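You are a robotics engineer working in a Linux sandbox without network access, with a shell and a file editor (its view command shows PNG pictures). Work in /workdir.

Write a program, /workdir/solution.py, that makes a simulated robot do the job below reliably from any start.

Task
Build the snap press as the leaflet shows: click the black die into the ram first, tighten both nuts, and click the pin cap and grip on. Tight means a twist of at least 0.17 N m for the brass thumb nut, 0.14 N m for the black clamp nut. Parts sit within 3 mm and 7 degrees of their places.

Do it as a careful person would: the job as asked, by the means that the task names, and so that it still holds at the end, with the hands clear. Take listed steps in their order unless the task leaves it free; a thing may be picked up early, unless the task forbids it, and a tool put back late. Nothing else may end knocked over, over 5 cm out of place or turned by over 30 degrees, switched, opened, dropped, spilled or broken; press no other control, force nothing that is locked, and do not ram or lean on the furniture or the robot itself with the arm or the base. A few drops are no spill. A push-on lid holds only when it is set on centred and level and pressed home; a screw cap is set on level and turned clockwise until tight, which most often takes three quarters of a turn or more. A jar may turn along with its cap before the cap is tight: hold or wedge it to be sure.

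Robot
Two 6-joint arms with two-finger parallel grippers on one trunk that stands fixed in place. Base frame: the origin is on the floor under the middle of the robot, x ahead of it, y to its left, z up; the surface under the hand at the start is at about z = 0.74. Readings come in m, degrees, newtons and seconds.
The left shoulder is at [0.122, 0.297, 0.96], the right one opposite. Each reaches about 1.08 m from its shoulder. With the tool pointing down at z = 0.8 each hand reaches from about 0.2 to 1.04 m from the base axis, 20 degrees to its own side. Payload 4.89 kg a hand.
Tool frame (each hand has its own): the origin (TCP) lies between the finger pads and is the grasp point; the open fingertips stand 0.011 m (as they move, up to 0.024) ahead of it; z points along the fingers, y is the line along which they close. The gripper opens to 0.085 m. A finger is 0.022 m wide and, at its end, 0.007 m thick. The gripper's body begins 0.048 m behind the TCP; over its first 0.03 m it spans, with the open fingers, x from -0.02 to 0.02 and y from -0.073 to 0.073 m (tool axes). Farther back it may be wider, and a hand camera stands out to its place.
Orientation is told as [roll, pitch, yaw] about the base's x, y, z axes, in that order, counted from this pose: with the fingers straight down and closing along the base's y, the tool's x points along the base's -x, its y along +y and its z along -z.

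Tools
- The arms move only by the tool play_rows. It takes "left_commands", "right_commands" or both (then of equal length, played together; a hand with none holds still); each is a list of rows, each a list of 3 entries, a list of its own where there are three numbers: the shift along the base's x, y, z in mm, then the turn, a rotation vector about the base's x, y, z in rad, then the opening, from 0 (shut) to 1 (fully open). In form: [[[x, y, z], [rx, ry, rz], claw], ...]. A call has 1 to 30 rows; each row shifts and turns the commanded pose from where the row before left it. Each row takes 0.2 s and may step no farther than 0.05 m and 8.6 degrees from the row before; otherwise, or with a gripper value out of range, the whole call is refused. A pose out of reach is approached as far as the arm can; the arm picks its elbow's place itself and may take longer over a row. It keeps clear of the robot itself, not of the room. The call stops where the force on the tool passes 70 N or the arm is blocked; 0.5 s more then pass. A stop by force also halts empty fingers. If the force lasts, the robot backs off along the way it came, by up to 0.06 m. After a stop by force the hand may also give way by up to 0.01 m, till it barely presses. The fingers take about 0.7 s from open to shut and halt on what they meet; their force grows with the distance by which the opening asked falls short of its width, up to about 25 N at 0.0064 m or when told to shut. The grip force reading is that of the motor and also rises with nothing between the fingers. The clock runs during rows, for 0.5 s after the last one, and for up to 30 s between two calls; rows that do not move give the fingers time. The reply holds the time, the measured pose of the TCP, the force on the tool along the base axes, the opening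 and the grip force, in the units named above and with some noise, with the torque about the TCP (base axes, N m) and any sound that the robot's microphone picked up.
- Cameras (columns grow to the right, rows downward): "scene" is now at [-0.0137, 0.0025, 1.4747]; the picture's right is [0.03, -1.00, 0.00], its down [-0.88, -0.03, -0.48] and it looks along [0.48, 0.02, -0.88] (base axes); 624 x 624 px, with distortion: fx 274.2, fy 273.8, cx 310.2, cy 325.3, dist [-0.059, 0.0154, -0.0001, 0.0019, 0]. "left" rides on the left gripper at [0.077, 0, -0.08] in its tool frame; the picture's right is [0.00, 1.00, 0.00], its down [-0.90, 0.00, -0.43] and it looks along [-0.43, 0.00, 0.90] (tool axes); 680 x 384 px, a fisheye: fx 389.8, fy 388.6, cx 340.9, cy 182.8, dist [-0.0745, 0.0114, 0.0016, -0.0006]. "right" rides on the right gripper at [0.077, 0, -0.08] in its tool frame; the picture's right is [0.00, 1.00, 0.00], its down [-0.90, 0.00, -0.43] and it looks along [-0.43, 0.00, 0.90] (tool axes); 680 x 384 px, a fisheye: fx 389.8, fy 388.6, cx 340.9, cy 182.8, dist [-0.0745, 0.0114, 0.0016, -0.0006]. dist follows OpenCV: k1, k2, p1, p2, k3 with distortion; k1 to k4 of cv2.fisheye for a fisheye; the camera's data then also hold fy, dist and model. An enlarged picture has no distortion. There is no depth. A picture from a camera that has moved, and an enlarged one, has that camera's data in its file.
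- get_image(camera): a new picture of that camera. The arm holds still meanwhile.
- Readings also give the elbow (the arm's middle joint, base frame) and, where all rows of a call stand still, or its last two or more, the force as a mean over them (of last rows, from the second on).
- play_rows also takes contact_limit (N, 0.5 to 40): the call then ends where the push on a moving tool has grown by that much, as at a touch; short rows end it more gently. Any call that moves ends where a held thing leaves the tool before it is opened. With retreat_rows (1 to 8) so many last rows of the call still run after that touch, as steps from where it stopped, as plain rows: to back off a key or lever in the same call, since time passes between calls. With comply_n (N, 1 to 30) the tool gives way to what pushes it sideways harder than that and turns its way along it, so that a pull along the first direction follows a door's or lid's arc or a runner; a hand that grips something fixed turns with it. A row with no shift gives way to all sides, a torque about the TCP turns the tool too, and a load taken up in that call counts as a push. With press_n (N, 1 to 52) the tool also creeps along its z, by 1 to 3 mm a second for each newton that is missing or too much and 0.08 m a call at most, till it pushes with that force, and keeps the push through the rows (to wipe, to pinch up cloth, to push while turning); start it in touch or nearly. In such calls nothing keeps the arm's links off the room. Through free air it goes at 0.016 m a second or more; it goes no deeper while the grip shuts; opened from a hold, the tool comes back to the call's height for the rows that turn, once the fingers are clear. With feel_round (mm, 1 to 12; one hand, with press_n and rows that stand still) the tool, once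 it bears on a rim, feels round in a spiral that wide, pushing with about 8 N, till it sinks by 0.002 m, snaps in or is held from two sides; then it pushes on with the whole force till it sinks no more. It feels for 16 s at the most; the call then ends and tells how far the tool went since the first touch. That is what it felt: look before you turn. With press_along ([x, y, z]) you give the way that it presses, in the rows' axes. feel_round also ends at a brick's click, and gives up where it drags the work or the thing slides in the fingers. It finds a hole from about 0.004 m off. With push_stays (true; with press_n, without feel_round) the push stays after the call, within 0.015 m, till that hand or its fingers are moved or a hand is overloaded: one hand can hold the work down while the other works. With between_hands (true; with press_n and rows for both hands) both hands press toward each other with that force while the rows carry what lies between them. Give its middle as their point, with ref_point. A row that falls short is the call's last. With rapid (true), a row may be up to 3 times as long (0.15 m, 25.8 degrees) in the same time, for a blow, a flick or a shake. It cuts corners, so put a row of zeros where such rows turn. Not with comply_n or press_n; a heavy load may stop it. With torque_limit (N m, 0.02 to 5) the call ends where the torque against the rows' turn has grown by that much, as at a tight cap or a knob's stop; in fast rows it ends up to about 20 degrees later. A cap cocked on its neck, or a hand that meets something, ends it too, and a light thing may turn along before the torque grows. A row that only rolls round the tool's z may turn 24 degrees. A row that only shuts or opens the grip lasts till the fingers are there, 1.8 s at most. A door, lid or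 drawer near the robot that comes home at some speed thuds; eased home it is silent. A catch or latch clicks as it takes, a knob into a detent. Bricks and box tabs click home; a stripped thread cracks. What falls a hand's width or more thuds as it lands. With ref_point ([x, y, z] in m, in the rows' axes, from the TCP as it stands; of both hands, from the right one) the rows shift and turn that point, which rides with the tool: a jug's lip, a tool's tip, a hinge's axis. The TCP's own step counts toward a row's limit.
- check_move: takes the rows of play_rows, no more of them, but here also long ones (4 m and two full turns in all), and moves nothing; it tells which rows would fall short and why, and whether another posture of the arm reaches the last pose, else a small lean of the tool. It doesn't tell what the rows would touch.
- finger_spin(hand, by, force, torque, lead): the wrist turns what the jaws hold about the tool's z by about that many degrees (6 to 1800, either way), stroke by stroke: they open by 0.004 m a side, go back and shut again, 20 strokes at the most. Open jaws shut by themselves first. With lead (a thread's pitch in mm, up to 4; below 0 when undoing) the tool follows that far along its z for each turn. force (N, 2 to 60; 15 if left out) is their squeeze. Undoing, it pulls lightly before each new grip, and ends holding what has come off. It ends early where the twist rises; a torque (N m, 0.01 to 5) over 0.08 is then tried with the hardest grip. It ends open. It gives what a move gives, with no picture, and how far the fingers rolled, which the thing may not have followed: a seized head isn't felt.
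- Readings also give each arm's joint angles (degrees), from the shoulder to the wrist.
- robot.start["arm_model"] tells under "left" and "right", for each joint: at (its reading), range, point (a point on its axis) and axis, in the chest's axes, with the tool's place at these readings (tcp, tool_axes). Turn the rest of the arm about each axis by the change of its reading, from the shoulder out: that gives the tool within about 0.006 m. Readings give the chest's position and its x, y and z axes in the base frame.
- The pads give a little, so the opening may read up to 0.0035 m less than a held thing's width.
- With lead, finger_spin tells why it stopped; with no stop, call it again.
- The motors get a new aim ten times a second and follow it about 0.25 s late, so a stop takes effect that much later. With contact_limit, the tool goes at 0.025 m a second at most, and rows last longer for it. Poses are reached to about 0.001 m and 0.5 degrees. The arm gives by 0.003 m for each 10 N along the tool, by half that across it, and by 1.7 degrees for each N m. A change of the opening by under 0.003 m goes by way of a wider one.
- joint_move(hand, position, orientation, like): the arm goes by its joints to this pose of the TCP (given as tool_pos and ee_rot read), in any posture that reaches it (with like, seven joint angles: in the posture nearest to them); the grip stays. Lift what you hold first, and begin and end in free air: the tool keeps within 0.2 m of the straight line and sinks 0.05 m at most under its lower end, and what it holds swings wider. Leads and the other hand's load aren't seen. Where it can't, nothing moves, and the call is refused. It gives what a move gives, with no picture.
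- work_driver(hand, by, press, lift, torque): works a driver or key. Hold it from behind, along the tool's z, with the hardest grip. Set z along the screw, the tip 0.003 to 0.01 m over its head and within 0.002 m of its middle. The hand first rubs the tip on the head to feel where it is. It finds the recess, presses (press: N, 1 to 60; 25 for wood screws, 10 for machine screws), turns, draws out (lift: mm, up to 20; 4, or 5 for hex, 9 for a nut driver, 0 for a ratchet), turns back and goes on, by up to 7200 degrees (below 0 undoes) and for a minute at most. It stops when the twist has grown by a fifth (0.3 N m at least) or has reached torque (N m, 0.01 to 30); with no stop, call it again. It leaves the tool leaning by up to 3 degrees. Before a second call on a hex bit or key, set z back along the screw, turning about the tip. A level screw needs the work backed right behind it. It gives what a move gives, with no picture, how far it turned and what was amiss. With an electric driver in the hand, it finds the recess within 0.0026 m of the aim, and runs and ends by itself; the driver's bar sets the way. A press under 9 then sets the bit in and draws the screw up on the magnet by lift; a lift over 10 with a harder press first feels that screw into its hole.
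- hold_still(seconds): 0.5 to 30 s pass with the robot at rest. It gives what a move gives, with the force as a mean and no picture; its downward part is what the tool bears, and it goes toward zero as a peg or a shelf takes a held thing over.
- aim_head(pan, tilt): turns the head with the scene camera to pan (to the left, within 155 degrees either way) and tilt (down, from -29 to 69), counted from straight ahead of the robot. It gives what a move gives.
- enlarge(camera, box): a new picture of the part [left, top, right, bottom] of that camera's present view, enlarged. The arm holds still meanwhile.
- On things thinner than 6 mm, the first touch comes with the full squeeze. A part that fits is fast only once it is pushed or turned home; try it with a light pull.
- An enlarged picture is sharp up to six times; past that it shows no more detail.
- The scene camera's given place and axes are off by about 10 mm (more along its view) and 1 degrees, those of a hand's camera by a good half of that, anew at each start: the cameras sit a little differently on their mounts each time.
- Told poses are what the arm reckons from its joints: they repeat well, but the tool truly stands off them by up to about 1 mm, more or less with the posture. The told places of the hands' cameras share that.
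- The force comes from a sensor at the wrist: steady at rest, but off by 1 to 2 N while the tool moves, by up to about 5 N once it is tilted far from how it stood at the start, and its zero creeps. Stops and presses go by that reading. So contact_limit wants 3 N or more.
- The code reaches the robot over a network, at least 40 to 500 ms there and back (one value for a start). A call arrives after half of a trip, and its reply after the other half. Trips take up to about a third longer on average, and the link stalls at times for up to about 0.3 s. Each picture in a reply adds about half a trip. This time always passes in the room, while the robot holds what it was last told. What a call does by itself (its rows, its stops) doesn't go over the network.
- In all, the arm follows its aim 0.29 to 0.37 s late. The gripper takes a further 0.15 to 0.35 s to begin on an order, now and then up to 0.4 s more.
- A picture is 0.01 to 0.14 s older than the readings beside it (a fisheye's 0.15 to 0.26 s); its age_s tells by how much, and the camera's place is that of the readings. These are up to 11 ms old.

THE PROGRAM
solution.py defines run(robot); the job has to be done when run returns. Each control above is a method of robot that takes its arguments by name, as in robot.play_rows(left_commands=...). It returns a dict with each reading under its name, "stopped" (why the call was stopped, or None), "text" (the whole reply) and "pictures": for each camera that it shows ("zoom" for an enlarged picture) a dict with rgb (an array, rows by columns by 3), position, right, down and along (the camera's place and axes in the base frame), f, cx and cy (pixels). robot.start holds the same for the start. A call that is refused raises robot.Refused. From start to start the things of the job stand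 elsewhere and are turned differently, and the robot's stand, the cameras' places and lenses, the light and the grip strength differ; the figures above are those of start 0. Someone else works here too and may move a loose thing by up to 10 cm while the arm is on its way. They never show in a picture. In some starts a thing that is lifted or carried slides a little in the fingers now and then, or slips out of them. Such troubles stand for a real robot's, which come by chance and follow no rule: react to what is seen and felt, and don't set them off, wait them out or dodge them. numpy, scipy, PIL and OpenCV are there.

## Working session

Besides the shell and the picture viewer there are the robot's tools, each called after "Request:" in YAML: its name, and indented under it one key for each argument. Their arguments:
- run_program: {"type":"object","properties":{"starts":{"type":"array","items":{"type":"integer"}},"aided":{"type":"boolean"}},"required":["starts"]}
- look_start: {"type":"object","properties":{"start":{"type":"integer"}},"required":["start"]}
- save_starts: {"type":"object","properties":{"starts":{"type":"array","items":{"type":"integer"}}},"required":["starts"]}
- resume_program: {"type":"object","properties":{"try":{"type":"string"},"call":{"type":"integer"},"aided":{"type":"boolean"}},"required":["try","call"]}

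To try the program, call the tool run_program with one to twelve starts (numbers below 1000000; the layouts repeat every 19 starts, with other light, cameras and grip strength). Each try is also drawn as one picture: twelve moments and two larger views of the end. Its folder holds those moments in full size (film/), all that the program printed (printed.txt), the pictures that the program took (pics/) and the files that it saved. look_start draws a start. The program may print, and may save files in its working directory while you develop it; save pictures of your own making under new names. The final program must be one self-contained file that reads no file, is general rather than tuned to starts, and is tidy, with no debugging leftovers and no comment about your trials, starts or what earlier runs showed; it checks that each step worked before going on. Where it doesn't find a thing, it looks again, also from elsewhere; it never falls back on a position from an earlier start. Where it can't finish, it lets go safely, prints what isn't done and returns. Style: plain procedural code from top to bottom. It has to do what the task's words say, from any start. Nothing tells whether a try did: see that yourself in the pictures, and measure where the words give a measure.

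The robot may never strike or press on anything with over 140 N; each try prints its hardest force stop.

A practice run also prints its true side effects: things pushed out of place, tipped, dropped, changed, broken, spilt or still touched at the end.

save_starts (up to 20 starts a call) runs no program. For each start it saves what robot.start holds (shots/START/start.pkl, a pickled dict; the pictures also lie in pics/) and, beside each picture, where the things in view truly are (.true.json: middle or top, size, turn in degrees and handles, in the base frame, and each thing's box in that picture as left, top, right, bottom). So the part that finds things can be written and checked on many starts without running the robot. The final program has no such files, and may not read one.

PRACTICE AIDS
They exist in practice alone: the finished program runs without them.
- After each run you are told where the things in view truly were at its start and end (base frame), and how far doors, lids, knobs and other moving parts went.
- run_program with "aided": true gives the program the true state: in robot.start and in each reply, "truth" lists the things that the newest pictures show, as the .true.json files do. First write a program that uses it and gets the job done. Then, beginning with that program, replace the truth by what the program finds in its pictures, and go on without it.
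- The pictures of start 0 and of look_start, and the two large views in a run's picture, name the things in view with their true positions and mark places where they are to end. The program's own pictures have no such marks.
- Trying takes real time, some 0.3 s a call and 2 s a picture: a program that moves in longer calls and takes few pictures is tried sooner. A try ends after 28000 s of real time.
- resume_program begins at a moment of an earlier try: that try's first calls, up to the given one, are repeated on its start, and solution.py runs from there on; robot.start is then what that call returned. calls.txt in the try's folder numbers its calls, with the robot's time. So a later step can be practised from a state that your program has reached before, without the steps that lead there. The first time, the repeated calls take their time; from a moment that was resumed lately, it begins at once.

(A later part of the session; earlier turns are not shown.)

Request:
run_program:
  starts: [114,115,116,117,120,121,125,130,132,24]

```text
start 114: the program ran to its end; ended at 216 s after 105 calls; force stops 0; side effects: none; picture: runs/048_start114/film.png
truly, at the start (base frame, m): brass die middle [0.364, 0.365, 0.761], turned -71.0 degrees; edge guide middle [0.243, 0.252, 0.76], turned 70.0 degrees; press head middle [0.45, 0.092, 0.796], turned -89.0 degrees; return spring middle [0.412, 0.3, 0.763], turned -34.0 degrees; ram middle [0.375, 0.215, 0.785], turned -57.0 degrees; press lever middle [0.507, -0.232, 0.771], turned 0.0 degrees; pivot pin middle [0.407, -0.253, 0.767], turned -102.0 degrees; brass thumb nut middle [0.222, -0.019, 0.749], turned -101.0 degrees; black clamp nut middle [0.274, -0.227, 0.757], turned 47.0 degrees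; black die middle [0.447, 0.361, 0.761], turned -169.0 degrees; lever grip middle [0.428, -0.386, 0.779], turned 120.0 degrees; pin cap middle [0.288, -0.036, 0.757], turned 54.0 degrees; press frame middle [0.437, -0.05, 0.809], turned -90.0 degrees; snap press kit board middle [0.407, -0.05, 0.755], turned -90.0 degrees; snap press leaflet middle [0.707, -0.088, 0.873], turned -102.0 degrees
truly, at the end (base frame, m): brass die middle [0.387, -0.05, 0.779], turned -116.0 degrees; edge guide middle [0.221, 0.273, 0.758], turned 49.0 degrees; press head middle [0.45, 0.092, 0.796], turned -89.0 degrees; return spring middle [0.412, 0.3, 0.763], turned -34.0 degrees; ram middle [0.375, 0.214, 0.785], turned -57.0 degrees; press lever middle [0.507, -0.232, 0.771], turned 0.0 degrees; pivot pin middle [0.407, -0.253, 0.767], turned -103.0 degrees; brass thumb nut middle [0.222, -0.019, 0.749], turned -101.0 degrees; black clamp nut middle [0.274, -0.227, 0.757], turned 47.0 degrees; black die middle [0.375, 0.214, 0.825], turned -152.0 degrees; lever grip middle [0.428, -0.386, 0.779], turned 120.0 degrees; pin cap middle [0.288, -0.036, 0.757], turned 54.0 degrees
TROUBLE 102 no hand can take the edge guide to its place
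TROUBLE 104 no hand can take the edge guide to its place
TROUBLE 104 no hand can take the edge guide to its place
TROUBLE 104 no hand can take the edge guide to its place
TROUBLE 104 no hand can take the edge guide to its place
Not done: lay the edge guide over the studs; screw the thumb nut on; tighten the thumb nut; put the head on the column; screw the clamp nut on; tighten the clamp nut; stand the spring on the head; put the ram through the spring; pin the lever to the head; click the cap on the pin; click the grip on the lever.

start 115: the program ran to its end; ended at 1370 s after 669 calls; force stops 0; side effects: none; picture: runs/048_start115/film.png
truly, at the start (base frame, m): brass die middle [0.558, 0.378, 0.761], turned -156.0 degrees; edge guide middle [0.533, 0.138, 0.763], turned 45.0 degrees; press head middle [0.68, 0.265, 0.793], turned -133.0 degrees; return spring middle [0.456, 0.314, 0.763], turned -83.0 degrees; ram middle [0.465, 0.239, 0.785], turned 61.0 degrees; press lever middle [0.607, -0.232, 0.771], turned 0.0 degrees; pivot pin middle [0.507, -0.253, 0.767], turned -101.0 degrees; brass thumb nut middle [0.333, -0.405, 0.749], turned -124.0 degrees; black clamp nut middle [0.608, -0.355, 0.757], turned -21.0 degrees; black die middle [0.386, 0.344, 0.761], turned -14.0 degrees; lever grip middle [0.325, -0.304, 0.77], turned 0.0 degrees; pin cap middle [0.554, -0.265, 0.757], turned 138.0 degrees; press frame middle [0.537, -0.05, 0.809], turned -90.0 degrees; snap press kit board middle [0.507, -0.05, 0.755], turned -90.0 degrees; snap press leaflet middle [0.795, -0.05, 0.873], turned -86.0 degrees
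truly, at the end (base frame, m): brass die middle [0.489, -0.049, 0.779], turned 156.0 degrees; edge guide middle [0.528, -0.05, 0.779], turned -90.0 degrees; press head middle [0.539, -0.05, 0.87], turned -90.0 degrees; return spring middle [0.487, -0.05, 0.871], turned -68.0 degrees; ram middle [0.488, -0.049, 0.859], turned 91.0 degrees; press lever middle [0.453, -0.05, 0.902], turned -89.0 degrees; pivot pin middle [0.525, -0.052, 0.905], turned -171.0 degrees; brass thumb nut middle [0.531, -0.092, 0.778], turned -122.0 degrees; black clamp nut middle [0.588, -0.05, 0.868], turned 62.0 degrees; black die middle [0.489, -0.049, 0.82], turned -97.0 degrees; lever grip middle [0.37, -0.051, 0.898], turned 93.0 degrees; pin cap middle [0.525, -0.027, 0.905], turned 0.0 degrees
LOST black die 19.3
LOST thumb nut 28.1
The thumb nut takes a twist of 0.36 N m.
The clamp nut takes a twist of 0.35 N m.
The snap press is built.

start 116: the program ran to its end; ended at 1399 s after 627 calls; force stops 0; side effects: none; picture: runs/048_start116/film.png
truly, at the start (base frame, m): brass die middle [0.424, -0.032, 0.761], turned -7.0 degrees; edge guide middle [0.389, 0.091, 0.759], turned 70.0 degrees; press head middle [0.5, 0.351, 0.794], turned 64.0 degrees; return spring middle [0.466, -0.06, 0.763], turned 12.0 degrees; ram middle [0.479, 0.2, 0.785], turned 12.0 degrees; press lever middle [0.657, -0.282, 0.771], turned 0.0 degrees; pivot pin middle [0.557, -0.303, 0.767], turned -103.0 degrees; brass thumb nut middle [0.584, -0.245, 0.757], turned -55.0 degrees; black clamp nut middle [0.627, -0.467, 0.757], turned 100.0 degrees; black die middle [0.587, -0.206, 0.761], turned -170.0 degrees; lever grip middle [0.614, -0.359, 0.779], turned 140.0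 degrees; pin cap middle [0.48, -0.507, 0.757], turned -90.0 degrees; press frame middle [0.587, -0.1, 0.809], turned -90.0 degrees; snap press kit board middle [0.557, -0.1, 0.755], turned -90.0 degrees; snap press leaflet middle [0.831, -0.046, 0.873], turned -89.0 degrees
truly, at the end (base frame, m): brass die middle [0.538, -0.101, 0.779], turned -11.0 degrees; edge guide middle [0.579, -0.101, 0.779], turned -90.0 degrees; press head middle [0.588, -0.1, 0.87], turned -90.0 degrees; return spring middle [0.537, -0.1, 0.871], turned -5.0 degrees; ram middle [0.537, -0.1, 0.859], turned 110.0 degrees; press lever middle [0.503, -0.1, 0.902], turned -90.0 degrees; pivot pin middle [0.575, -0.103, 0.905], turned -60.0 degrees; brass thumb nut middle [0.581, -0.142, 0.778], turned -65.0 degrees; black clamp nut middle [0.638, -0.1, 0.868], turned -167.0 degrees; black die middle [0.539, -0.1, 0.82], turned -55.0 degrees; lever grip middle [0.42, -0.099, 0.898], turned 75.0 degrees; pin cap middle [0.574, -0.077, 0.905], turned -179.0 degrees
The thumb nut takes a twist of 0.37 N m.
The clamp nut takes a twist of 0.30 N m.
The snap press is built.

start 117: the program ran to its end; ended at 3668 s after 2167 calls; force stops 0; side effects: none; picture: runs/048_start117/film.png
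truly, at the start (base frame, m): brass die middle [0.418, -0.193, 0.761], turned -65.0 degrees; edge guide middle [0.59, 0.311, 0.763], turned -151.0 degrees; press head middle [0.492, 0.198, 0.796], turned -99.0 degrees; return spring middle [0.499, 0.293, 0.763], turned 111.0 degrees; ram middle [0.265, 0.12, 0.776], turned 21.0 degrees; press lever middle [0.557, -0.282, 0.771], turned 0.0 degrees; pivot pin middle [0.457, -0.303, 0.767], turned -101.0 degrees; brass thumb nut middle [0.473, -0.499, 0.757], turned -143.0 degrees; black clamp nut middle [0.58, -0.449, 0.757], turned 45.0 degrees; black die middle [0.286, -0.182, 0.752], turned -150.0 degrees; lever grip middle [0.266, -0.253, 0.77], turned 109.0 degrees; pin cap middle [0.356, -0.136, 0.757], turned -94.0 degrees; press frame middle [0.487, -0.1, 0.809], turned -90.0 degrees; snap press kit board middle [0.457, -0.1, 0.755], turned -90.0 degrees; snap press leaflet middle [0.733, -0.14, 0.873], turned -95.0 degrees
truly, at the end (base frame, m): brass die middle [0.469, -0.105, 0.779], turned 99.0 degrees; edge guide middle [0.51, -0.103, 0.779], turned -88.0 degrees; press head middle [0.519, -0.103, 0.87], turned -88.0 degrees; return spring middle [0.467, -0.106, 0.871], turned 101.0 degrees; ram middle [0.468, -0.105, 0.859], turned 88.0 degrees; press lever middle [0.433, -0.109, 0.902], turned -85.0 degrees; pivot pin middle [0.505, -0.107, 0.904], turned -136.0 degrees; brass thumb nut middle [0.513, -0.145, 0.778], turned -88.0 degrees; black clamp nut middle [0.568, -0.101, 0.868], turned 104.0 degrees; black die middle [0.469, -0.105, 0.82], turned -73.0 degrees; lever grip middle [0.367, -0.391, 0.761], turned 80.0 degrees; pin cap middle [0.504, -0.081, 0.905], turned -178.0 degrees
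LOST brass die 25.5
The thumb nut takes a twist of 0.37 N m.
The clamp nut takes a twist of 0.32 N m.
TROUBLE 1099 the grip does not go into its place
TROUBLE 1322 the grip does not go into its place
LOST grip 28.0
TROUBLE 1731 the grip does not go into its place
TROUBLE 1954 the grip does not go into its place
LOST grip 28.0
TROUBLE 2164 the grip does not go into its place
Not done: click the grip on the lever.

start 120: the program ran to its end; ended at 1492 s after 666 calls; force stops 0; side effects: none; picture: runs/048_start120/film.png
truly, at the start (base frame, m): brass die middle [0.253, -0.014, 0.752], turned 80.0 degrees; edge guide middle [0.359, 0.448, 0.763], turned 126.0 degrees; press head middle [0.426, 0.195, 0.796], turned -135.0 degrees; return spring middle [0.311, 0.111, 0.763], turned -162.0 degrees; ram middle [0.218, 0.248, 0.776], turned 157.0 degrees; press lever middle [0.507, -0.132, 0.771], turned 0.0 degrees; pivot pin middle [0.407, -0.153, 0.767], turned -103.0 degrees; brass thumb nut middle [0.437, -0.071, 0.757], turned 138.0 degrees; black clamp nut middle [0.412, -0.278, 0.757], turned 58.0 degrees; black die middle [0.506, 0.346, 0.761], turned -86.0 degrees; lever grip middle [0.447, -0.41, 0.752], turned 179.0 degrees; pin cap middle [0.313, -0.216, 0.757], turned 139.0 degrees; snap press leaflet middle [0.717, 0.063, 0.873], turned -100.0 degrees; press frame middle [0.437, 0.05, 0.809], turned -90.0 degrees; snap press kit board middle [0.407, 0.05, 0.755], turned -90.0 degrees
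truly, at the end (base frame, m): brass die middle [0.388, 0.051, 0.779], turned 85.0 degrees; edge guide middle [0.429, 0.051, 0.779], turned -90.0 degrees; press head middle [0.438, 0.051, 0.87], turned -90.0 degrees; return spring middle [0.387, 0.051, 0.871], turned 121.0 degrees; ram middle [0.387, 0.051, 0.859], turned 8.0 degrees; press lever middle [0.353, 0.051, 0.902], turned -91.0 degrees; pivot pin middle [0.425, 0.048, 0.905], turned -68.0 degrees; brass thumb nut middle [0.431, 0.009, 0.778], turned 176.0 degrees; black clamp nut middle [0.488, 0.051, 0.868], turned 107.0 degrees; black die middle [0.389, 0.051, 0.82], turned -60.0 degrees; lever grip middle [0.27, 0.052, 0.898], turned 91.0 degrees; pin cap middle [0.425, 0.073, 0.905], turned 180.0 degrees
The thumb nut takes a twist of 0.38 N m.
The clamp nut takes a twist of 0.30 N m.
The snap press is built.

start 121: the program ran to its end; ended at 1423 s after 676 calls; force stops 0; side effects: none; picture: runs/048_start121/film.png
truly, at the start (base frame, m): brass die middle [0.689, 0.125, 0.752], turned -86.0 degrees; edge guide middle [0.519, 0.336, 0.763], turned 93.0 degrees; press head middle [0.592, 0.51, 0.792], turned 120.0 degrees; return spring middle [0.396, 0.117, 0.763], turned -147.0 degrees; ram middle [0.481, 0.231, 0.785], turned -86.0 degrees; press lever middle [0.607, -0.132, 0.771], turned 0.0 degrees; pivot pin middle [0.507, -0.153, 0.767], turned -103.0 degrees; brass thumb nut middle [0.531, -0.23, 0.757], turned -54.0 degrees; black clamp nut middle [0.468, -0.331, 0.757], turned 50.0 degrees; black die middle [0.593, 0.147, 0.761], turned -55.0 degrees; lever grip middle [0.466, -0.068, 0.779], turned -139.0 degrees; pin cap middle [0.553, -0.273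, 0.757], turned 179.0 degrees; press frame middle [0.537, 0.05, 0.809], turned -90.0 degrees; snap press leaflet middle [0.802, 0.088, 0.873], turned -83.0 degrees; snap press kit board middle [0.507, 0.05, 0.755], turned -90.0 degrees
truly, at the end (base frame, m): brass die middle [0.488, 0.05, 0.779], turned -89.0 degrees; edge guide middle [0.529, 0.05, 0.779], turned -90.0 degrees; press head middle [0.539, 0.05, 0.87], turned -90.0 degrees; return spring middle [0.487, 0.05, 0.871], turned -120.0 degrees; ram middle [0.488, 0.05, 0.859], turned -67.0 degrees; press lever middle [0.453, 0.049, 0.902], turned -89.0 degrees; pivot pin middle [0.525, 0.047, 0.905], turned -37.0 degrees; brass thumb nut middle [0.531, 0.008, 0.778], turned -43.0 degrees; black clamp nut middle [0.588, 0.05, 0.868], turned 118.0 degrees; black die middle [0.489, 0.05, 0.82], turned -113.0 degrees; lever grip middle [0.37, 0.049, 0.898], turned -88.0 degrees; pin cap middle [0.525, 0.073, 0.905], turned 145.0 degrees
The thumb nut takes a twist of 0.38 N m.
The clamp nut takes a twist of 0.34 N m.
The snap press is built.

start 125: the program ran to its end; ended at 1606 s after 646 calls; force stops 0; side effects: none; picture: runs/048_start125/film.png
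truly, at the start (base frame, m): brass die middle [0.456, -0.021, 0.752], turned -11.0 degrees; edge guide middle [0.743, 0.29, 0.763], turned -76.0 degrees; press head middle [0.684, 0.138, 0.796], turned -84.0 degrees; return spring middle [0.433, 0.038, 0.751], turned -100.0 degrees; ram middle [0.591, 0.043, 0.785], turned 14.0 degrees; press lever middle [0.707, -0.282, 0.771], turned 0.0 degrees; pivot pin middle [0.607, -0.303, 0.767], turned -101.0 degrees; brass thumb nut middle [0.516, -0.193, 0.757], turned 66.0 degrees; black clamp nut middle [0.582, -0.226, 0.757], turned -16.0 degrees; black die middle [0.497, -0.078, 0.761], turned 53.0 degrees; lever grip middle [0.808, -0.37, 0.77], turned 177.0 degrees; pin cap middle [0.49, -0.353, 0.757], turned 142.0 degrees; press frame middle [0.637, -0.1, 0.809], turned -90.0 degrees; snap press kit board middle [0.607, -0.1, 0.755], turned -90.0 degrees; snap press leaflet middle [0.88, -0.106, 0.873], turned -93.0 degrees
truly, at the end (base frame, m): brass die middle [0.588, -0.1, 0.779], turned -83.0 degrees; edge guide middle [0.63, -0.1, 0.779], turned -90.0 degrees; press head middle [0.639, -0.1, 0.87], turned -90.0 degrees; return spring middle [0.587, -0.1, 0.871], turned -46.0 degrees; ram middle [0.588, -0.1, 0.859], turned -134.0 degrees; press lever middle [0.553, -0.1, 0.902], turned -89.0 degrees; pivot pin middle [0.625, -0.102, 0.905], turned -168.0 degrees; brass thumb nut middle [0.632, -0.142, 0.778], turned 45.0 degrees; black clamp nut middle [0.689, -0.1, 0.868], turned 37.0 degrees; black die middle [0.589, -0.1, 0.82], turned 178.0 degrees; lever grip middle [0.471, -0.102, 0.898], turned -88.0 degrees; pin cap middle [0.625, -0.077, 0.905], turned 1.0 degrees
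The thumb nut takes a twist of 0.41 N m.
The clamp nut takes a twist of 0.39 N m.
The snap press is built.

start 130: the program ran to its end; ended at 1316 s after 632 calls; force stops 0; side effects: none; picture: runs/048_start130/film.png
truly, at the start (base frame, m): brass die middle [0.387, -0.187, 0.752], turned 174.0 degrees; edge guide middle [0.596, 0.195, 0.763], turned -106.0 degrees; press head middle [0.572, 0.341, 0.795], turned -124.0 degrees; return spring middle [0.739, 0.247, 0.754], turned -15.0 degrees; ram middle [0.399, 0.313, 0.776], turned -96.0 degrees; press lever middle [0.657, -0.282, 0.771], turned 0.0 degrees; pivot pin middle [0.557, -0.303, 0.767], turned -103.0 degrees; brass thumb nut middle [0.452, -0.346, 0.757], turned -38.0 degrees; black clamp nut middle [0.543, -0.402, 0.757], turned 86.0 degrees; black die middle [0.702, 0.038, 0.752], turned 170.0 degrees; lever grip middle [0.689, -0.473, 0.779], turned -19.0 degrees; pin cap middle [0.366, -0.261, 0.748], turned 31.0 degrees; snap press leaflet middle [0.85, -0.013, 0.873], turned -95.0 degrees; press frame middle [0.587, -0.1, 0.809], turned -90.0 degrees; snap press kit board middle [0.557, -0.1, 0.755], turned -90.0 degrees
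truly, at the end (base frame, m): brass die middle [0.539, -0.099, 0.779], turned 173.0 degrees; edge guide middle [0.579, -0.099, 0.779], turned -90.0 degrees; press head middle [0.589, -0.099, 0.87], turned -90.0 degrees; return spring middle [0.538, -0.098, 0.871], turned -29.0 degrees; ram middle [0.538, -0.099, 0.859], turned -142.0 degrees; press lever middle [0.502, -0.099, 0.902], turned -90.0 degrees; pivot pin middle [0.575, -0.102, 0.904], turned -166.0 degrees; brass thumb nut middle [0.582, -0.141, 0.778], turned -30.0 degrees; black clamp nut middle [0.639, -0.099, 0.868], turned 168.0 degrees; black die middle [0.539, -0.099, 0.82], turned -138.0 degrees; lever grip middle [0.419, -0.1, 0.898], turned 95.0 degrees; pin cap middle [0.575, -0.076, 0.905], turned -1.0 degrees
LOST thumb nut 27.599999999999998
The thumb nut takes a twist of 0.37 N m.
The clamp nut takes a twist of 0.33 N m.
The snap press is built.

start 132: the program ran to its end; ended at 1480 s after 644 calls; force stops 0; side effects: none; picture: runs/048_start132/film.png
truly, at the start (base frame, m): brass die middle [0.51, 0.076, 0.758], turned -61.0 degrees; edge guide middle [0.428, 0.037, 0.763], turned 103.0 degrees; press head middle [0.622, 0.202, 0.796], turned -86.0 degrees; return spring middle [0.609, 0.355, 0.754], turned -136.0 degrees; ram middle [0.623, 0.003, 0.785], turned -147.0 degrees; press lever middle [0.657, -0.282, 0.771], turned 0.0 degrees; pivot pin middle [0.557, -0.303, 0.767], turned -103.0 degrees; brass thumb nut middle [0.374, -0.334, 0.749], turned 45.0 degrees; black clamp nut middle [0.6, -0.54, 0.752], turned -101.0 degrees; black die middle [0.703, 0.083, 0.752], turned 41.0 degrees; lever grip middle [0.433, -0.257, 0.779], turned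 78.0 degrees; pin cap middle [0.381, -0.275, 0.748], turned -31.0 degrees; press frame middle [0.587, -0.1, 0.809], turned -90.0 degrees; snap press leaflet middle [0.848, -0.103, 0.873], turned -95.0 degrees; snap press kit board middle [0.557, -0.1, 0.755], turned -90.0 degrees
truly, at the end (base frame, m): brass die middle [0.539, -0.099, 0.779], turned -123.0 degrees; edge guide middle [0.579, -0.099, 0.779], turned -90.0 degrees; press head middle [0.589, -0.099, 0.87], turned -90.0 degrees; return spring middle [0.537, -0.099, 0.871], turned 129.0 degrees; ram middle [0.538, -0.099, 0.859], turned -8.0 degrees; press lever middle [0.503, -0.099, 0.902], turned -89.0 degrees; pivot pin middle [0.575, -0.102, 0.905], turned -167.0 degrees; brass thumb nut middle [0.581, -0.141, 0.778], turned 41.0 degrees; black clamp nut middle [0.638, -0.099, 0.868], turned 42.0 degrees; black die middle [0.539, -0.099, 0.82], turned -126.0 degrees; lever grip middle [0.42, -0.1, 0.898], turned 90.0 degrees; pin cap middle [0.575, -0.076, 0.905], turned -179.0 degrees
The thumb nut takes a twist of 0.37 N m.
The clamp nut takes a twist of 0.31 N m.
The snap press is built.

start 24: the program ran to its end; ended at 1304 s after 629 calls; force stops 0; side effects: none; picture: runs/048_start24/film.png
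truly, at the start (base frame, m): brass die middle [0.64, -0.236, 0.761], turned 140.0 degrees; edge guide middle [0.577, 0.263, 0.763], turned 137.0 degrees; press head middle [0.437, -0.009, 0.793], turned 43.0 degrees; return spring middle [0.718, 0.25, 0.763], turned -144.0 degrees; ram middle [0.549, 0.158, 0.785], turned 54.0 degrees; press lever middle [0.707, -0.282, 0.771], turned 0.0 degrees; pivot pin middle [0.607, -0.303, 0.767], turned -103.0 degrees; brass thumb nut middle [0.438, -0.131, 0.749], turned -18.0 degrees; black clamp nut middle [0.697, -0.398, 0.757], turned -96.0 degrees; black die middle [0.542, -0.192, 0.761], turned -130.0 degrees; lever grip middle [0.55, -0.48, 0.779], turned 31.0 degrees; pin cap middle [0.646, -0.293, 0.757], turned -158.0 degrees; press frame middle [0.637, -0.1, 0.809], turned -90.0 degrees; snap press kit board middle [0.607, -0.1, 0.755], turned -90.0 degrees; snap press leaflet middle [0.915, -0.117, 0.873], turned -83.0 degrees
truly, at the end (base frame, m): brass die middle [0.588, -0.1, 0.779], turned 153.0 degrees; edge guide middle [0.629, -0.1, 0.779], turned -90.0 degrees; press head middle [0.639, -0.1, 0.87], turned -90.0 degrees; return spring middle [0.588, -0.1, 0.871], turned -158.0 degrees; ram middle [0.588, -0.1, 0.859], turned 127.0 degrees; press lever middle [0.553, -0.101, 0.902], turned -89.0 degrees; pivot pin middle [0.625, -0.103, 0.905], turned -170.0 degrees; brass thumb nut middle [0.632, -0.142, 0.778], turned -39.0 degrees; black clamp nut middle [0.689, -0.1, 0.868], turned -78.0 degrees; black die middle [0.589, -0.1, 0.82], turned -67.0 degrees; lever grip middle [0.471, -0.103, 0.898], turned 92.0 degrees; pin cap middle [0.625, -0.077, 0.905], turned 180.0 degrees
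The thumb nut takes a twist of 0.38 N m.
The clamp nut takes a twist of 0.31 N m.
The snap press is built.
```

```bash
cd /workdir; dev/brief.sh runs/048_start114 runs/048_start115 runs/048_start116 runs/048_start120 runs/048_start121 runs/048_start125 runs/048_start130 runs/048_start132 runs/048_start24 | cut -c1-200
```

```text
=== runs/048_start114
 [102 195s] loose edge guide v28 l 0.84 moved 125.8 [-23.21 18.46 7.05] at [-218.08 323.45 11.95] tilt 152.8
 [102 195s] ROOM edge guide [-218.08 323.45 11.95]
TROUBLE 102 no hand can take the edge guide to its place
 [104 207s] ROOM edge guide [-218.08 323.45 11.95]
TROUBLE 104 no hand can take the edge guide to its place
 [104 207s] ROOM edge guide [-218.08 323.45 11.95]
TROUBLE 104 no hand can take the edge guide to its place
 [104 207s] ROOM edge guide [-218.08 323.45 11.95]
TROUBLE 104 no hand can take the edge guide to its place
 [104 207s] ROOM edge guide [-218.08 323.45 11.95]
TROUBLE 104 no hand can take the edge guide to its place
 [105 216s] == 3 lay the edge guide over the studs False
times [95, 45, 50, 26]
=== runs/048_start115
LOST black die 19.3
 [60 114s] loose black die v18 l 1.15 moved 25.1 [ 0.11 -5.01 -8.07] at [-150.64 405.17 7.48] tilt 90.0
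 [88 158s] loose brass die v25 l 1.23 moved 12.7 [-7.07 -5.54 8.65] at [ 20.77 427.63 0.09] tilt 0.0
LOST thumb nut 28.1
 [191 334s] sight frame v45 s 0.46 n 61 d seat [0.76 0.4 0.03] [0. 0. 0.01]
 [199 347s] push short 11.1 calls 4 aside [0.53 0.78 0. ] load [-0.32 0.6 5.34]
 [277 606s] pinch ('thumb nut', 0.35700000000000004) 0.361 n=17
 [332 698s] push short 10.7 calls 5 aside [ 0.21 -0.06 -0. ] load [-1.06 1.85 6.38]
 [399 879s] pinch ('clamp nut', 0.29400000000000004) 0.355 n=17
 [562 1197s] NOWAY right [ -96. -137.85 99.48] [-0.09 0. -1. ]
times [94, 59, 40, 59, 309, 46, 52, 174, 47, 42, 107, 210, 75, 50]
=== runs/048_start116
 [142 280s] push short 11.1 calls 4 aside [-0.04 0.21 0. ] load [-1.03 -0.43 5.37]
 [216 546s] pinch ('thumb nut', 0.35700000000000004) 0.365 n=16
 [233 586s] in hand head v39 l 1.07 mid [-11.5 -0.67 72.5 ] d [ 0.31 -0.07 5.14] [0.06 0.72 0.01] op 27.1 Fz -4.5 tool [ 0.44 -0.01 0.16]
 [276 661s] push short 10.9 calls 4 aside [-0.34 0.15 0. ] load [-0.53 -0.18 5.09]
 [317 794s] confirm clamp nut v48 s 0.61 n 215 [ 50.74 -1.56 110.4 ] off seat [ 0.75 -1.61 0.4 ] tilt 0.3 yaw 54.4
 [338 837s] pinch ('clamp nut', 0.29400000000000004) 0.297 n=11
 [596 1341s] confirm cap v92 s 0.92 n 107 [-13.8 15.59 156.19] off seat [0.01 2. 1.88] tilt 0.5 yaw -111.3
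 [597 1341s] confirm pin v93 s 0.75 n 70 [-13.13 24.3 156.18] off seat [0.52 0.72 1.96] tilt 0.3 yaw -43.9
times [103, 47, 46, 52, 251, 49, 64, 184, 42, 48, 119, 268, 70, 49]
=== runs/048_start120
 [47 93s] SEEK ['edge guide']
 [61 114s] sought {'edge guide': ([-82.0, 396.0, 2.0], 3, 1.11)}
 [173 326s] push short 11.2 calls 4 aside [-0.03 -0.58 0. ] load [-0.71 0.76 6.15]
 [249 593s] pinch ('thumb nut', 0.35700000000000004) 0.383 n=19
 [285 664s] loose clamp nut v57 l 0.77 moved 0.3 [0.3 0.03 0.03] at [ -24.33 -328.14 0.04] tilt 0.0
 [293 674s] loose clamp nut v59 l 0.85 moved 69.3 [-68.78 -8.69 -0.04] at [ -93.1 -336.92 0. ] tilt 0.0
 [296 678s] loose clamp nut v60 l 0.79 moved 0.3 [0.31 0.1 0.05] at [ -92.79 -336.82 0.05] tilt 0.0
 [315 709s] push short 10.8 calls 4 aside [ 0.14 -0.21 0. ] load [ 0.02 -0.33 5.23]
 [382 900s] pinch ('clamp nut', 0.29400000000000004) 0.301 n=17
 [433 1008s] loose ram with die v74 l 1.17 moved 8.0 [ 5.75 2.79 -1.66] at [ -84.79 -168.91 13.7 ] tilt 94.1
times [116, 76, 52, 46, 250, 54, 56, 201, 50, 44, 139, 274, 72, 53]
=== runs/048_start121
 [227 464s] push short 11.4 calls 4 aside [ 0.52 -0.19 -0. ] load [-1.06 -0.59 5.52]
 [300 701s] pinch ('thumb nut', 0.35700000000000004) 0.382 n=18
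 [307 718s] loose head v50 l 1.08 moved 16.2 [ 5.91 -3.82 -1.45] at [100.92 478.59 -7.07] tilt 7.8
 [320 739s] in hand head v53 l 0.82 mid [11.44 -0.13 70.18] d [-1.11 -0.15 3.02] [-0.08 -1.49 0.05] op 27.2 Fz -3.9 tool [-0.14 -0.95 0.35]
 [357 799s] push short 11.3 calls 5 aside [ 0.06 -0.01 -0. ] load [-0.74 -0.96 6.08]
 [421 966s] pinch ('clamp nut', 0.29400000000000004) 0.341 n=17
 [460 1031s] in hand ram with die v69 l 1.01 mid [ 2.28 0.38 22.77] d [0.11 0.02 4.01] [-0.06 -0.94 -0.11] op 15.6 Fz -1.6 tool [-0.92 0.11 0.38]
times [93, 37, 235, 58, 233, 46, 56, 164, 46, 40, 100, 202, 60, 45]
=== runs/048_start125
 [144 333s] push short 11.6 calls 5 aside [ 0.64 -0.01 0. ] load [-1.54 -1.64 7.14]
 [220 624s] pinch ('thumb nut', 0.35700000000000004) 0.409 n=18
 [278 744s] push short 10.9 calls 5 aside [0.27 0.23 0. ] load [-0.71 -0.03 6.71]
 [345 943s] pinch ('clamp nut', 0.29400000000000004) 0.388 n=17
 [361 978s] sight head v52 s 0.48 n 208 d seat [ 0.37 -1.23 0.19] [ 0.01 0.05 -0.02]
 [399 1060s] loose ram with die v57 l 1.13 moved 6.7 [ 2.74 -4.82 -1.97] at [-46.1 341.68 13.53] tilt 94.1
times [107, 51, 64, 59, 285, 60, 64, 196, 59, 58, 127, 327, 82, 59]
=== runs/048_start130
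LOST thumb nut 27.599999999999998
 [154 276s] push short 11.7 calls 4 aside [-0.11 -0.02 0. ] load [-1.04 -0.58 5.61]
 [228 529s] pinch ('thumb nut', 0.35700000000000004) 0.370 n=18
 [285 628s] push short 10.8 calls 5 aside [-0.11 -0.25 -0. ] load [-1.04 -0.78 7.13]
 [350 801s] pinch ('clamp nut', 0.29400000000000004) 0.332 n=17
 [399 889s] loose ram with die v59 l 1.11 moved 7.4 [-2.77 5.05 -1.76] at [ 8.62 323.25 13.58] tilt 94.1
times [91, 41, 47, 43, 259, 50, 54, 169, 48, 41, 106, 249, 62, 49]
=== runs/048_start132
 [112 252s] loose edge guide v28 l 1.18 moved 6.6 [ 1.89 -0.14 -2.98] at [-160.99 135.62 -0.31] tilt 0.0
 [156 334s] push short 11.8 calls 4 aside [-0.31 0.05 0. ] load [-0.9 -1.49 5.25]
 [231 606s] pinch ('thumb nut', 0.35700000000000004) 0.368 n=17
 [292 720s] push short 12.9 calls 5 aside [-0.35 0. -0. ] load [0.8 1.46 6.54]
 [298 732s] push short 9.5 calls 4 aside [ 0.03 -1.15 0. ] load [-0.59 0.03 5.03]
 [328 850s] confirm clamp nut v51 s 0.71 n 218 [ 49.93 -0.07 111.91] off seat [-0.02 -0.12 1.91] tilt 0.4 yaw 51.4
 [355 904s] pinch ('clamp nut', 0.29400000000000004) 0.313 n=17
times [105, 78, 62, 44, 266, 52, 57, 188, 53, 45, 119, 263, 75, 66]
=== runs/048_start24
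 [143 261s] push short 11.7 calls 4 aside [ 0.16 -0.35 0. ] load [-1.15 -0.28 5.28]
 [216 512s] pinch ('thumb nut', 0.35700000000000004) 0.378 n=17
 [275 609s] push short 11.0 calls 5 aside [ 0.5 0.23 -0. ] load [-1.99 0. 6.63]
 [338 780s] pinch ('clamp nut', 0.29400000000000004) 0.309 n=14
 [519 1128s] NOWAY right [ -97.74 -138.37 99.55] [-0.09 -0. -1. ]
 [591 1239s] confirm cap v90 s 0.94 n 128 [-11.91 15.48 156.26] off seat [0.43 1.69 1.32] tilt 1.3 yaw -103.2
times [93, 38, 35, 52, 247, 48, 63, 161, 44, 41, 102, 246, 71, 56]
```

```bash
cd /workdir && grep -n "== 12" runs/048_start117/log.txt; awk '/== 12/{f=1} f' runs/048_start117/log.txt | sed 's/  */ /g' | cut -c1-260 | head -70
```

```text
179:  [633 1360s] == 12 click the cap on the pin True
 [633 1360s] == 12 click the cap on the pin True
 [633 1360s] plan grip (3.3, [('right', 60), ('right', 33)]) 0.1s
 [639 1375s] loose grip v97 l 1.32 moved 1.4 [-0.61 1.11 0.08] at [-221.31 -152.58 -8.88] tilt 0.1
 [645 1383s] in hand grip v98 l 1.25 mid [ 2.26 -0.43 17.32] d [ 0.28 -0.43 -0.19] [0.12 0.13 0.18] op 24.0 Fz -0.2 tool [-0.18 0.22 -0.24]
 [645 1383s] vantage grip [35.01 44.99 34.99] tool z [ 0.54 -0. -0.84] x [-0.84 0. -0.54]
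 [648 1389s] in hand grip v99 l 1.13 mid [ 2.11 -0.51 17.52] d [-0.14 -0.08 0.2 ] [-0. -0. 0.06] op 24.0 Fz 1.1 tool [-0.3 -0.2 0.56]
 [649 1389s] sight lever v100 s 0.26 n 129 d seat [0.12 0.71 0.93] [-0. 0.69 -0.66]
 [652 1393s] in hand grip v101 l 1.17 mid [ 2. -0.56 17.63] d [-0.12 -0.05 0.11] [-0.04 -0.03 0. ] op 24.0 Fz 1.1 tool [-0.33 -0.13 0.41]
 [657 1402s] play_rows right {'contact_limit': 10} at [-204.88 2.74 164.24] F [-1.4 0.4 1.4] M [-0.01 0.19 -0.03] op 24.0 {'stopped': 'stopped in row 9 (right hand): the force on the to'}
 [661 1407s] push short 28.6 calls 5 aside [-0.02 -0.17 0.61] load [-10.12 -0.01 1.23]
 [665 1413s] play_rows right {'contact_limit': 4} at [-207.68 3.05 162.04] F [0.6 0.4 0.6] M [-0.04 0.2 -0.05] op 24.0 {}
 [666 1415s] play_rows right {'contact_limit': 10} at [-204.68 3.04 162.04] F [-1. 0.2 0.3] M [ 0.02 0.16 -0.02] op 24.0 {'stopped': 'stopped in row 6 (right hand): the force on the to'}
 [671 1422s] push short 27.6 calls 6 aside [ 0.03 0.45 -0.72] load [-11.62 0.26 2.13]
 [676 1428s] play_rows right {'contact_limit': 4} at [-206.07 5.04 162.94] F [0.7 0.4 0.9] M [-0.03 0.22 -0.05] op 24.0 {}
 [677 1430s] play_rows right {'contact_limit': 10} at [-203.97 5.14 163.14] F [-0.7 0.5 1.4] M [-0.03 0.28 -0.02] op 24.0 {'stopped': 'stopped in row 5 (right hand): the force on the to'}
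 [682 1437s] push short 27.6 calls 6 aside [ 0.05 1.45 -0.92] load [-12.02 0.63 2.21]
 [687 1444s] play_rows right {'contact_limit': 4} at [-207.17 5.25 165.64] F [ 0.6 -0.3 1.2] M [0.04 0.24 0.01] op 24.0 {}
 [688 1446s] play_rows right {'contact_limit': 10} at [-204.17 4.64 165.74] F [-0.9 0.2 1.2] M [ 0.01 0.25 -0.02] op 24.0 {'stopped': 'stopped in row 5 (right hand): the force on the to'}
 [693 1452s] push short 27.2 calls 6 aside [-0.06 0.85 2.07] load [-11.56 0.53 2.06]
 [697 1458s] play_rows right {'contact_limit': 4} at [-205.77 3.74 166.74] F [0.4 0.4 1.1] M [-0.02 0.21 -0.05] op 24.0 {}
 [698 1460s] play_rows right {'contact_limit': 10} at [-203.57 3.64 166.94] F [-1. 0.4 1.6] M [ 0. 0.29 -0.02] op 24.0 {'stopped': 'stopped in row 5 (right hand): the force on the to'}
 [703 1466s] push short 26.9 calls 6 aside [-0.1 -0.04 3.16] load [-12.13 0.39 1.73]
 [707 1473s] play_rows right {'contact_limit': 4} at [-205.08 0.84 165.34] F [0.4 0.2 0.7] M [ 0. 0.16 -0.02] op 24.0 {}
 [708 1474s] play_rows right {'contact_limit': 10} at [-203.38 1.04 165.34] F [-0.5 0.2 0.9] M [ 0. 0.27 -0.02] op 24.0 {'stopped': 'stopped in row 5 (right hand): the force on the to'}
 [713 1481s] push short 26.3 calls 6 aside [-0.1 -2.83 1.64] load [-11.46 0.18 2.03]
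 [718 1489s] play_rows right {'contact_limit': 4} at [-204.98 1.24 162.94] F [0.5 0.1 1.1] M [0. 0.22 0.01] op 24.0 {}
 [719 1491s] play_rows right {'contact_limit': 10} at [-202.78 1.03 163.04] F [-1. 0.1 0.9] M [ 0.03 0.23 -0.01] op 24.0 {'stopped': 'stopped in row 6 (right hand): the force on the to'}
 [724 1498s] push short 25.9 calls 6 aside [-0.02 -1.53 -0.18] load [-11.89 -0.55 2.35]
 [729 1505s] play_rows right {'contact_limit': 4} at [-204.08 2.94 162.34] F [ 0.5 -0.3 1.2] M [0.06 0.22 0.02] op 24.0 {}
 [729 1505s] slid grip False off [-28.57 0.08 -2.96] origin [-165.57 1.62 147.12] load [ 0.13 -0.28 0.42]
 [730 1507s] vantage grip [35.5 44.61 35.16] tool z [ 0.53 -0. -0.85] x [-0.85 0.01 -0.53]
 [733 1510s] in hand grip v102 l 1.17 mid [ 2.19 -0.61 17.84] d [ 0.2 -0.05 0.21] [-0.02 -1.5 -0.04] op 24.0 Fz 1.1 tool [-0.15 -0.35 0.38]
 [734 1510s] sight lever v103 s 0.22 n 128 d seat [0.13 0.87 1.31] [-0. 0.94 -0.58]
 [737 1513s] in hand grip v104 l 1.18 mid [ 2.06 -0.62 17.87] d [-0.13 -0.01 0.03] [-0.02 -0.1 -0.04] op 24.0 Fz 0.8 tool [-0.31 -0.12 0.08]
 [740 1518s] play_rows right {'contact_limit': 10} at [-201.67 5.33 166.64] F [-1.4 0.5 0.9] M [-0.03 0.17 -0.05] op 24.0 {'stopped': 'stopped in row 11 (right hand): the force on the t'}
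 [745 1525s] push short 25.7 calls 6 aside [-0.01 0.1 0.62] load [-11.55 -0.06 1.87]
 [749 1531s] play_rows right {'contact_limit': 4} at [-202.77 4.63 165.24] F [0.9 0.2 0.9] M [-0.01 0.23 -0.03] op 24.0 {}
 [750 1533s] play_rows right {'contact_limit': 10} at [-201.17 5.03 165.44] F [-0.9 0.5 1.2] M [-0.01 0.25 -0.03] op 24.0 {'stopped': 'stopped in row 5 (right hand): the force on the to'}
 [756 1541s] push short 25.0 calls 7 aside [ 0.02 0.31 -0.99] load [-12.78 0.49 2.45]
 [761 1548s] play_rows right {'contact_limit': 4} at [-202.46 7.13 165.74] F [0.9 0.2 0.7] M [-0.02 0.21 -0.04] op 24.0 {}
 [762 1550s] play_rows right {'contact_limit': 10} at [-201.16 7.43 165.84] F [-1. 0. 1.] M [0.07 0.19 0.01] op 24.0 {'stopped': 'stopped in row 5 (right hand): the force on the to'}
 [767 1557s] push short 25.3 calls 6 aside [ 0.08 2.4 -0.99] load [-12.02 0.99 1.94]
 [772 1564s] play_rows right {'contact_limit': 4} at [-203.07 6.13 167.64] F [0.6 0.5 1.3] M [-0.04 0.23 -0.04] op 24.0 {}
 [773 1566s] play_rows right {'contact_limit': 10} at [-200.37 6.73 168.14] F [-1.7 0.2 1.1] M [ 0.03 0.28 -0.01] op 24.0 {'stopped': 'stopped in row 6 (right hand): the force on the to'}
 [778 1572s] push short 24.7 calls 6 aside [0.02 1.72 1.3 ] load [-12.21 0.68 2.54]
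 [783 1580s] play_rows right {'contact_limit': 4} at [-202.27 4.93 169.84] F [0.5 0.6 1.1] M [-0.05 0.2 -0.06] op 24.0 {}
 [784 1581s] play_rows right {'contact_limit': 10} at [-200.27 5.03 170.04] F [-1.9 0.4 1.6] M [ 0.02 0.25 -0.01] op 24.0 {'stopped': 'stopped in row 6 (right hand): the force on the to'}
 [789 1588s] push short 24.2 calls 6 aside [-0.04 0.73 3.39] load [-12.16 0.8 2.04]
 [794 1596s] play_rows right {'contact_limit': 4} at [-202.38 3.13 168.14] F [1. 0. 0.7] M [0.02 0.25 0. ] op 24.0 {}
 [795 1598s] play_rows right {'contact_limit': 10} at [-199.78 3.13 168.14] F [-0.4 0.3 1.3] M [ 0. 0.26 -0.02] op 24.0 {'stopped': 'stopped in row 6 (right hand): the force on the to'}
 [800 1604s] push short 24.1 calls 6 aside [-0.07 -2.16 1.09] load [-11.55 0.97 2.17]
 [805 1612s] play_rows right {'contact_limit': 4} at [-202.37 3.93 164.94] F [1. 0.6 0.5] M [-0.07 0.22 -0.04] op 24.0 {}
 [806 1614s] play_rows right {'contact_limit': 10} at [-199.07 3.22 165.04] F [-0.8 0.2 0.8] M [0.06 0.2 0. ] op 24.0 {'stopped': 'stopped in row 6 (right hand): the force on the to'}
 [811 1621s] push short 23.1 calls 6 aside [-0.01 -0.94 -1.03] load [-11.85 0.41 2.46]
 [815 1627s] play_rows right {'contact_limit': 4} at [-200.87 4.83 165.14] F [0.9 0.1 1.4] M [ 0. 0.27 -0.02] op 24.0 {}
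 [815 1627s] slid grip False off [-25.95 0.88 -2.06] origin [-162.81 3.28 149.33] load [0.57 0.28 0.51]
 [816 1629s] ASIDE grip
 [820 1637s] in hand grip v105 l 1.24 mid [ 2.3 -0.58 17.84] d [ 0.24 0.04 -0.03] [-0.01 -1.01 0.05] op 24.0 Fz -0.3 tool [ 0.4 0.39 -0.83]
 [831 1654s] loose grip v106 l 1.29 moved 0.7 [ 0.56 -0.03 0.08] at [-122.32 -292.82 0.11] tilt 0.1
 [831 1654s] plan grip (3.2, [('right', 60), ('right', 31)]) 0.2s
 [834 1657s] loose grip v107 l 1.28 moved 0.2 [ 0.04 -0.2 -0.05] at [-122.3 -293.03 0.07] tilt 0.1
 [840 1666s] in hand grip v108 l 1.26 mid [ 2.42 -0.51 16.98] d [ 0.39 -0.51 -0.04] [-0.13 0.17 -0.24] op 24.0 Fz -0.2 tool [ 0. 0.08 -0.44]
 [840 1666s] vantage grip [ 33.62 -46.04 35. ] tool z [ 0.51 -0.02 -0.86] x [-0.86 0.03 -0.51]
 [843 1672s] in hand grip v109 l 1.19 mid [ 2.34 -0.64 17.16] d [-0.08 -0.13 0.18] [0.01 0.05 0.07] op 24.0 Fz 1.7 tool [-0.3 -0.44 0.64]
 [844 1672s] sight lever v110 s 0.22 n 128 d seat [0.02 0.02 0.32] [0. 0.14 0.15]
 [847 1675s] in hand grip v111 l 1.17 mid [ 2.26 -0.74 17.3 ] d [-0.08 -0.1 0.14] [-0.01 -0.06 -0.02] op 24.0 Fz 1.4 tool [-0.25 -0.32 0.57]
 [851 1682s] play_rows right {'contact_limit': 10} at [-198.97 5.12 167.34] F [-1.3 0.6 1.4] M [-0.03 0.23 -0.04] op 24.0 {'stopped': 'stopped in row 12 (right hand): the force on the t'}
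 [856 1689s] push short 23.4 calls 6 aside [-0.01 0.1 0.58] load [-12.13 -0.14 1.8 ]
 [861 1697s] play_rows right {'contact_limit': 4} at [-201.67 5.03 165.04] F [0.9 0.6 0.8] M [-0.05 0.23 -0.07] op 24.0 {}
 [862 1699s] play_rows right {'contact_limit': 10} at [-198.77 5.12 165.04] F [-1. 1.1 1.4] M [-0.09 0.28 -0.06] op 24.0 {'stopped': 'stopped in row 6 (right hand): the force on the to'}
```

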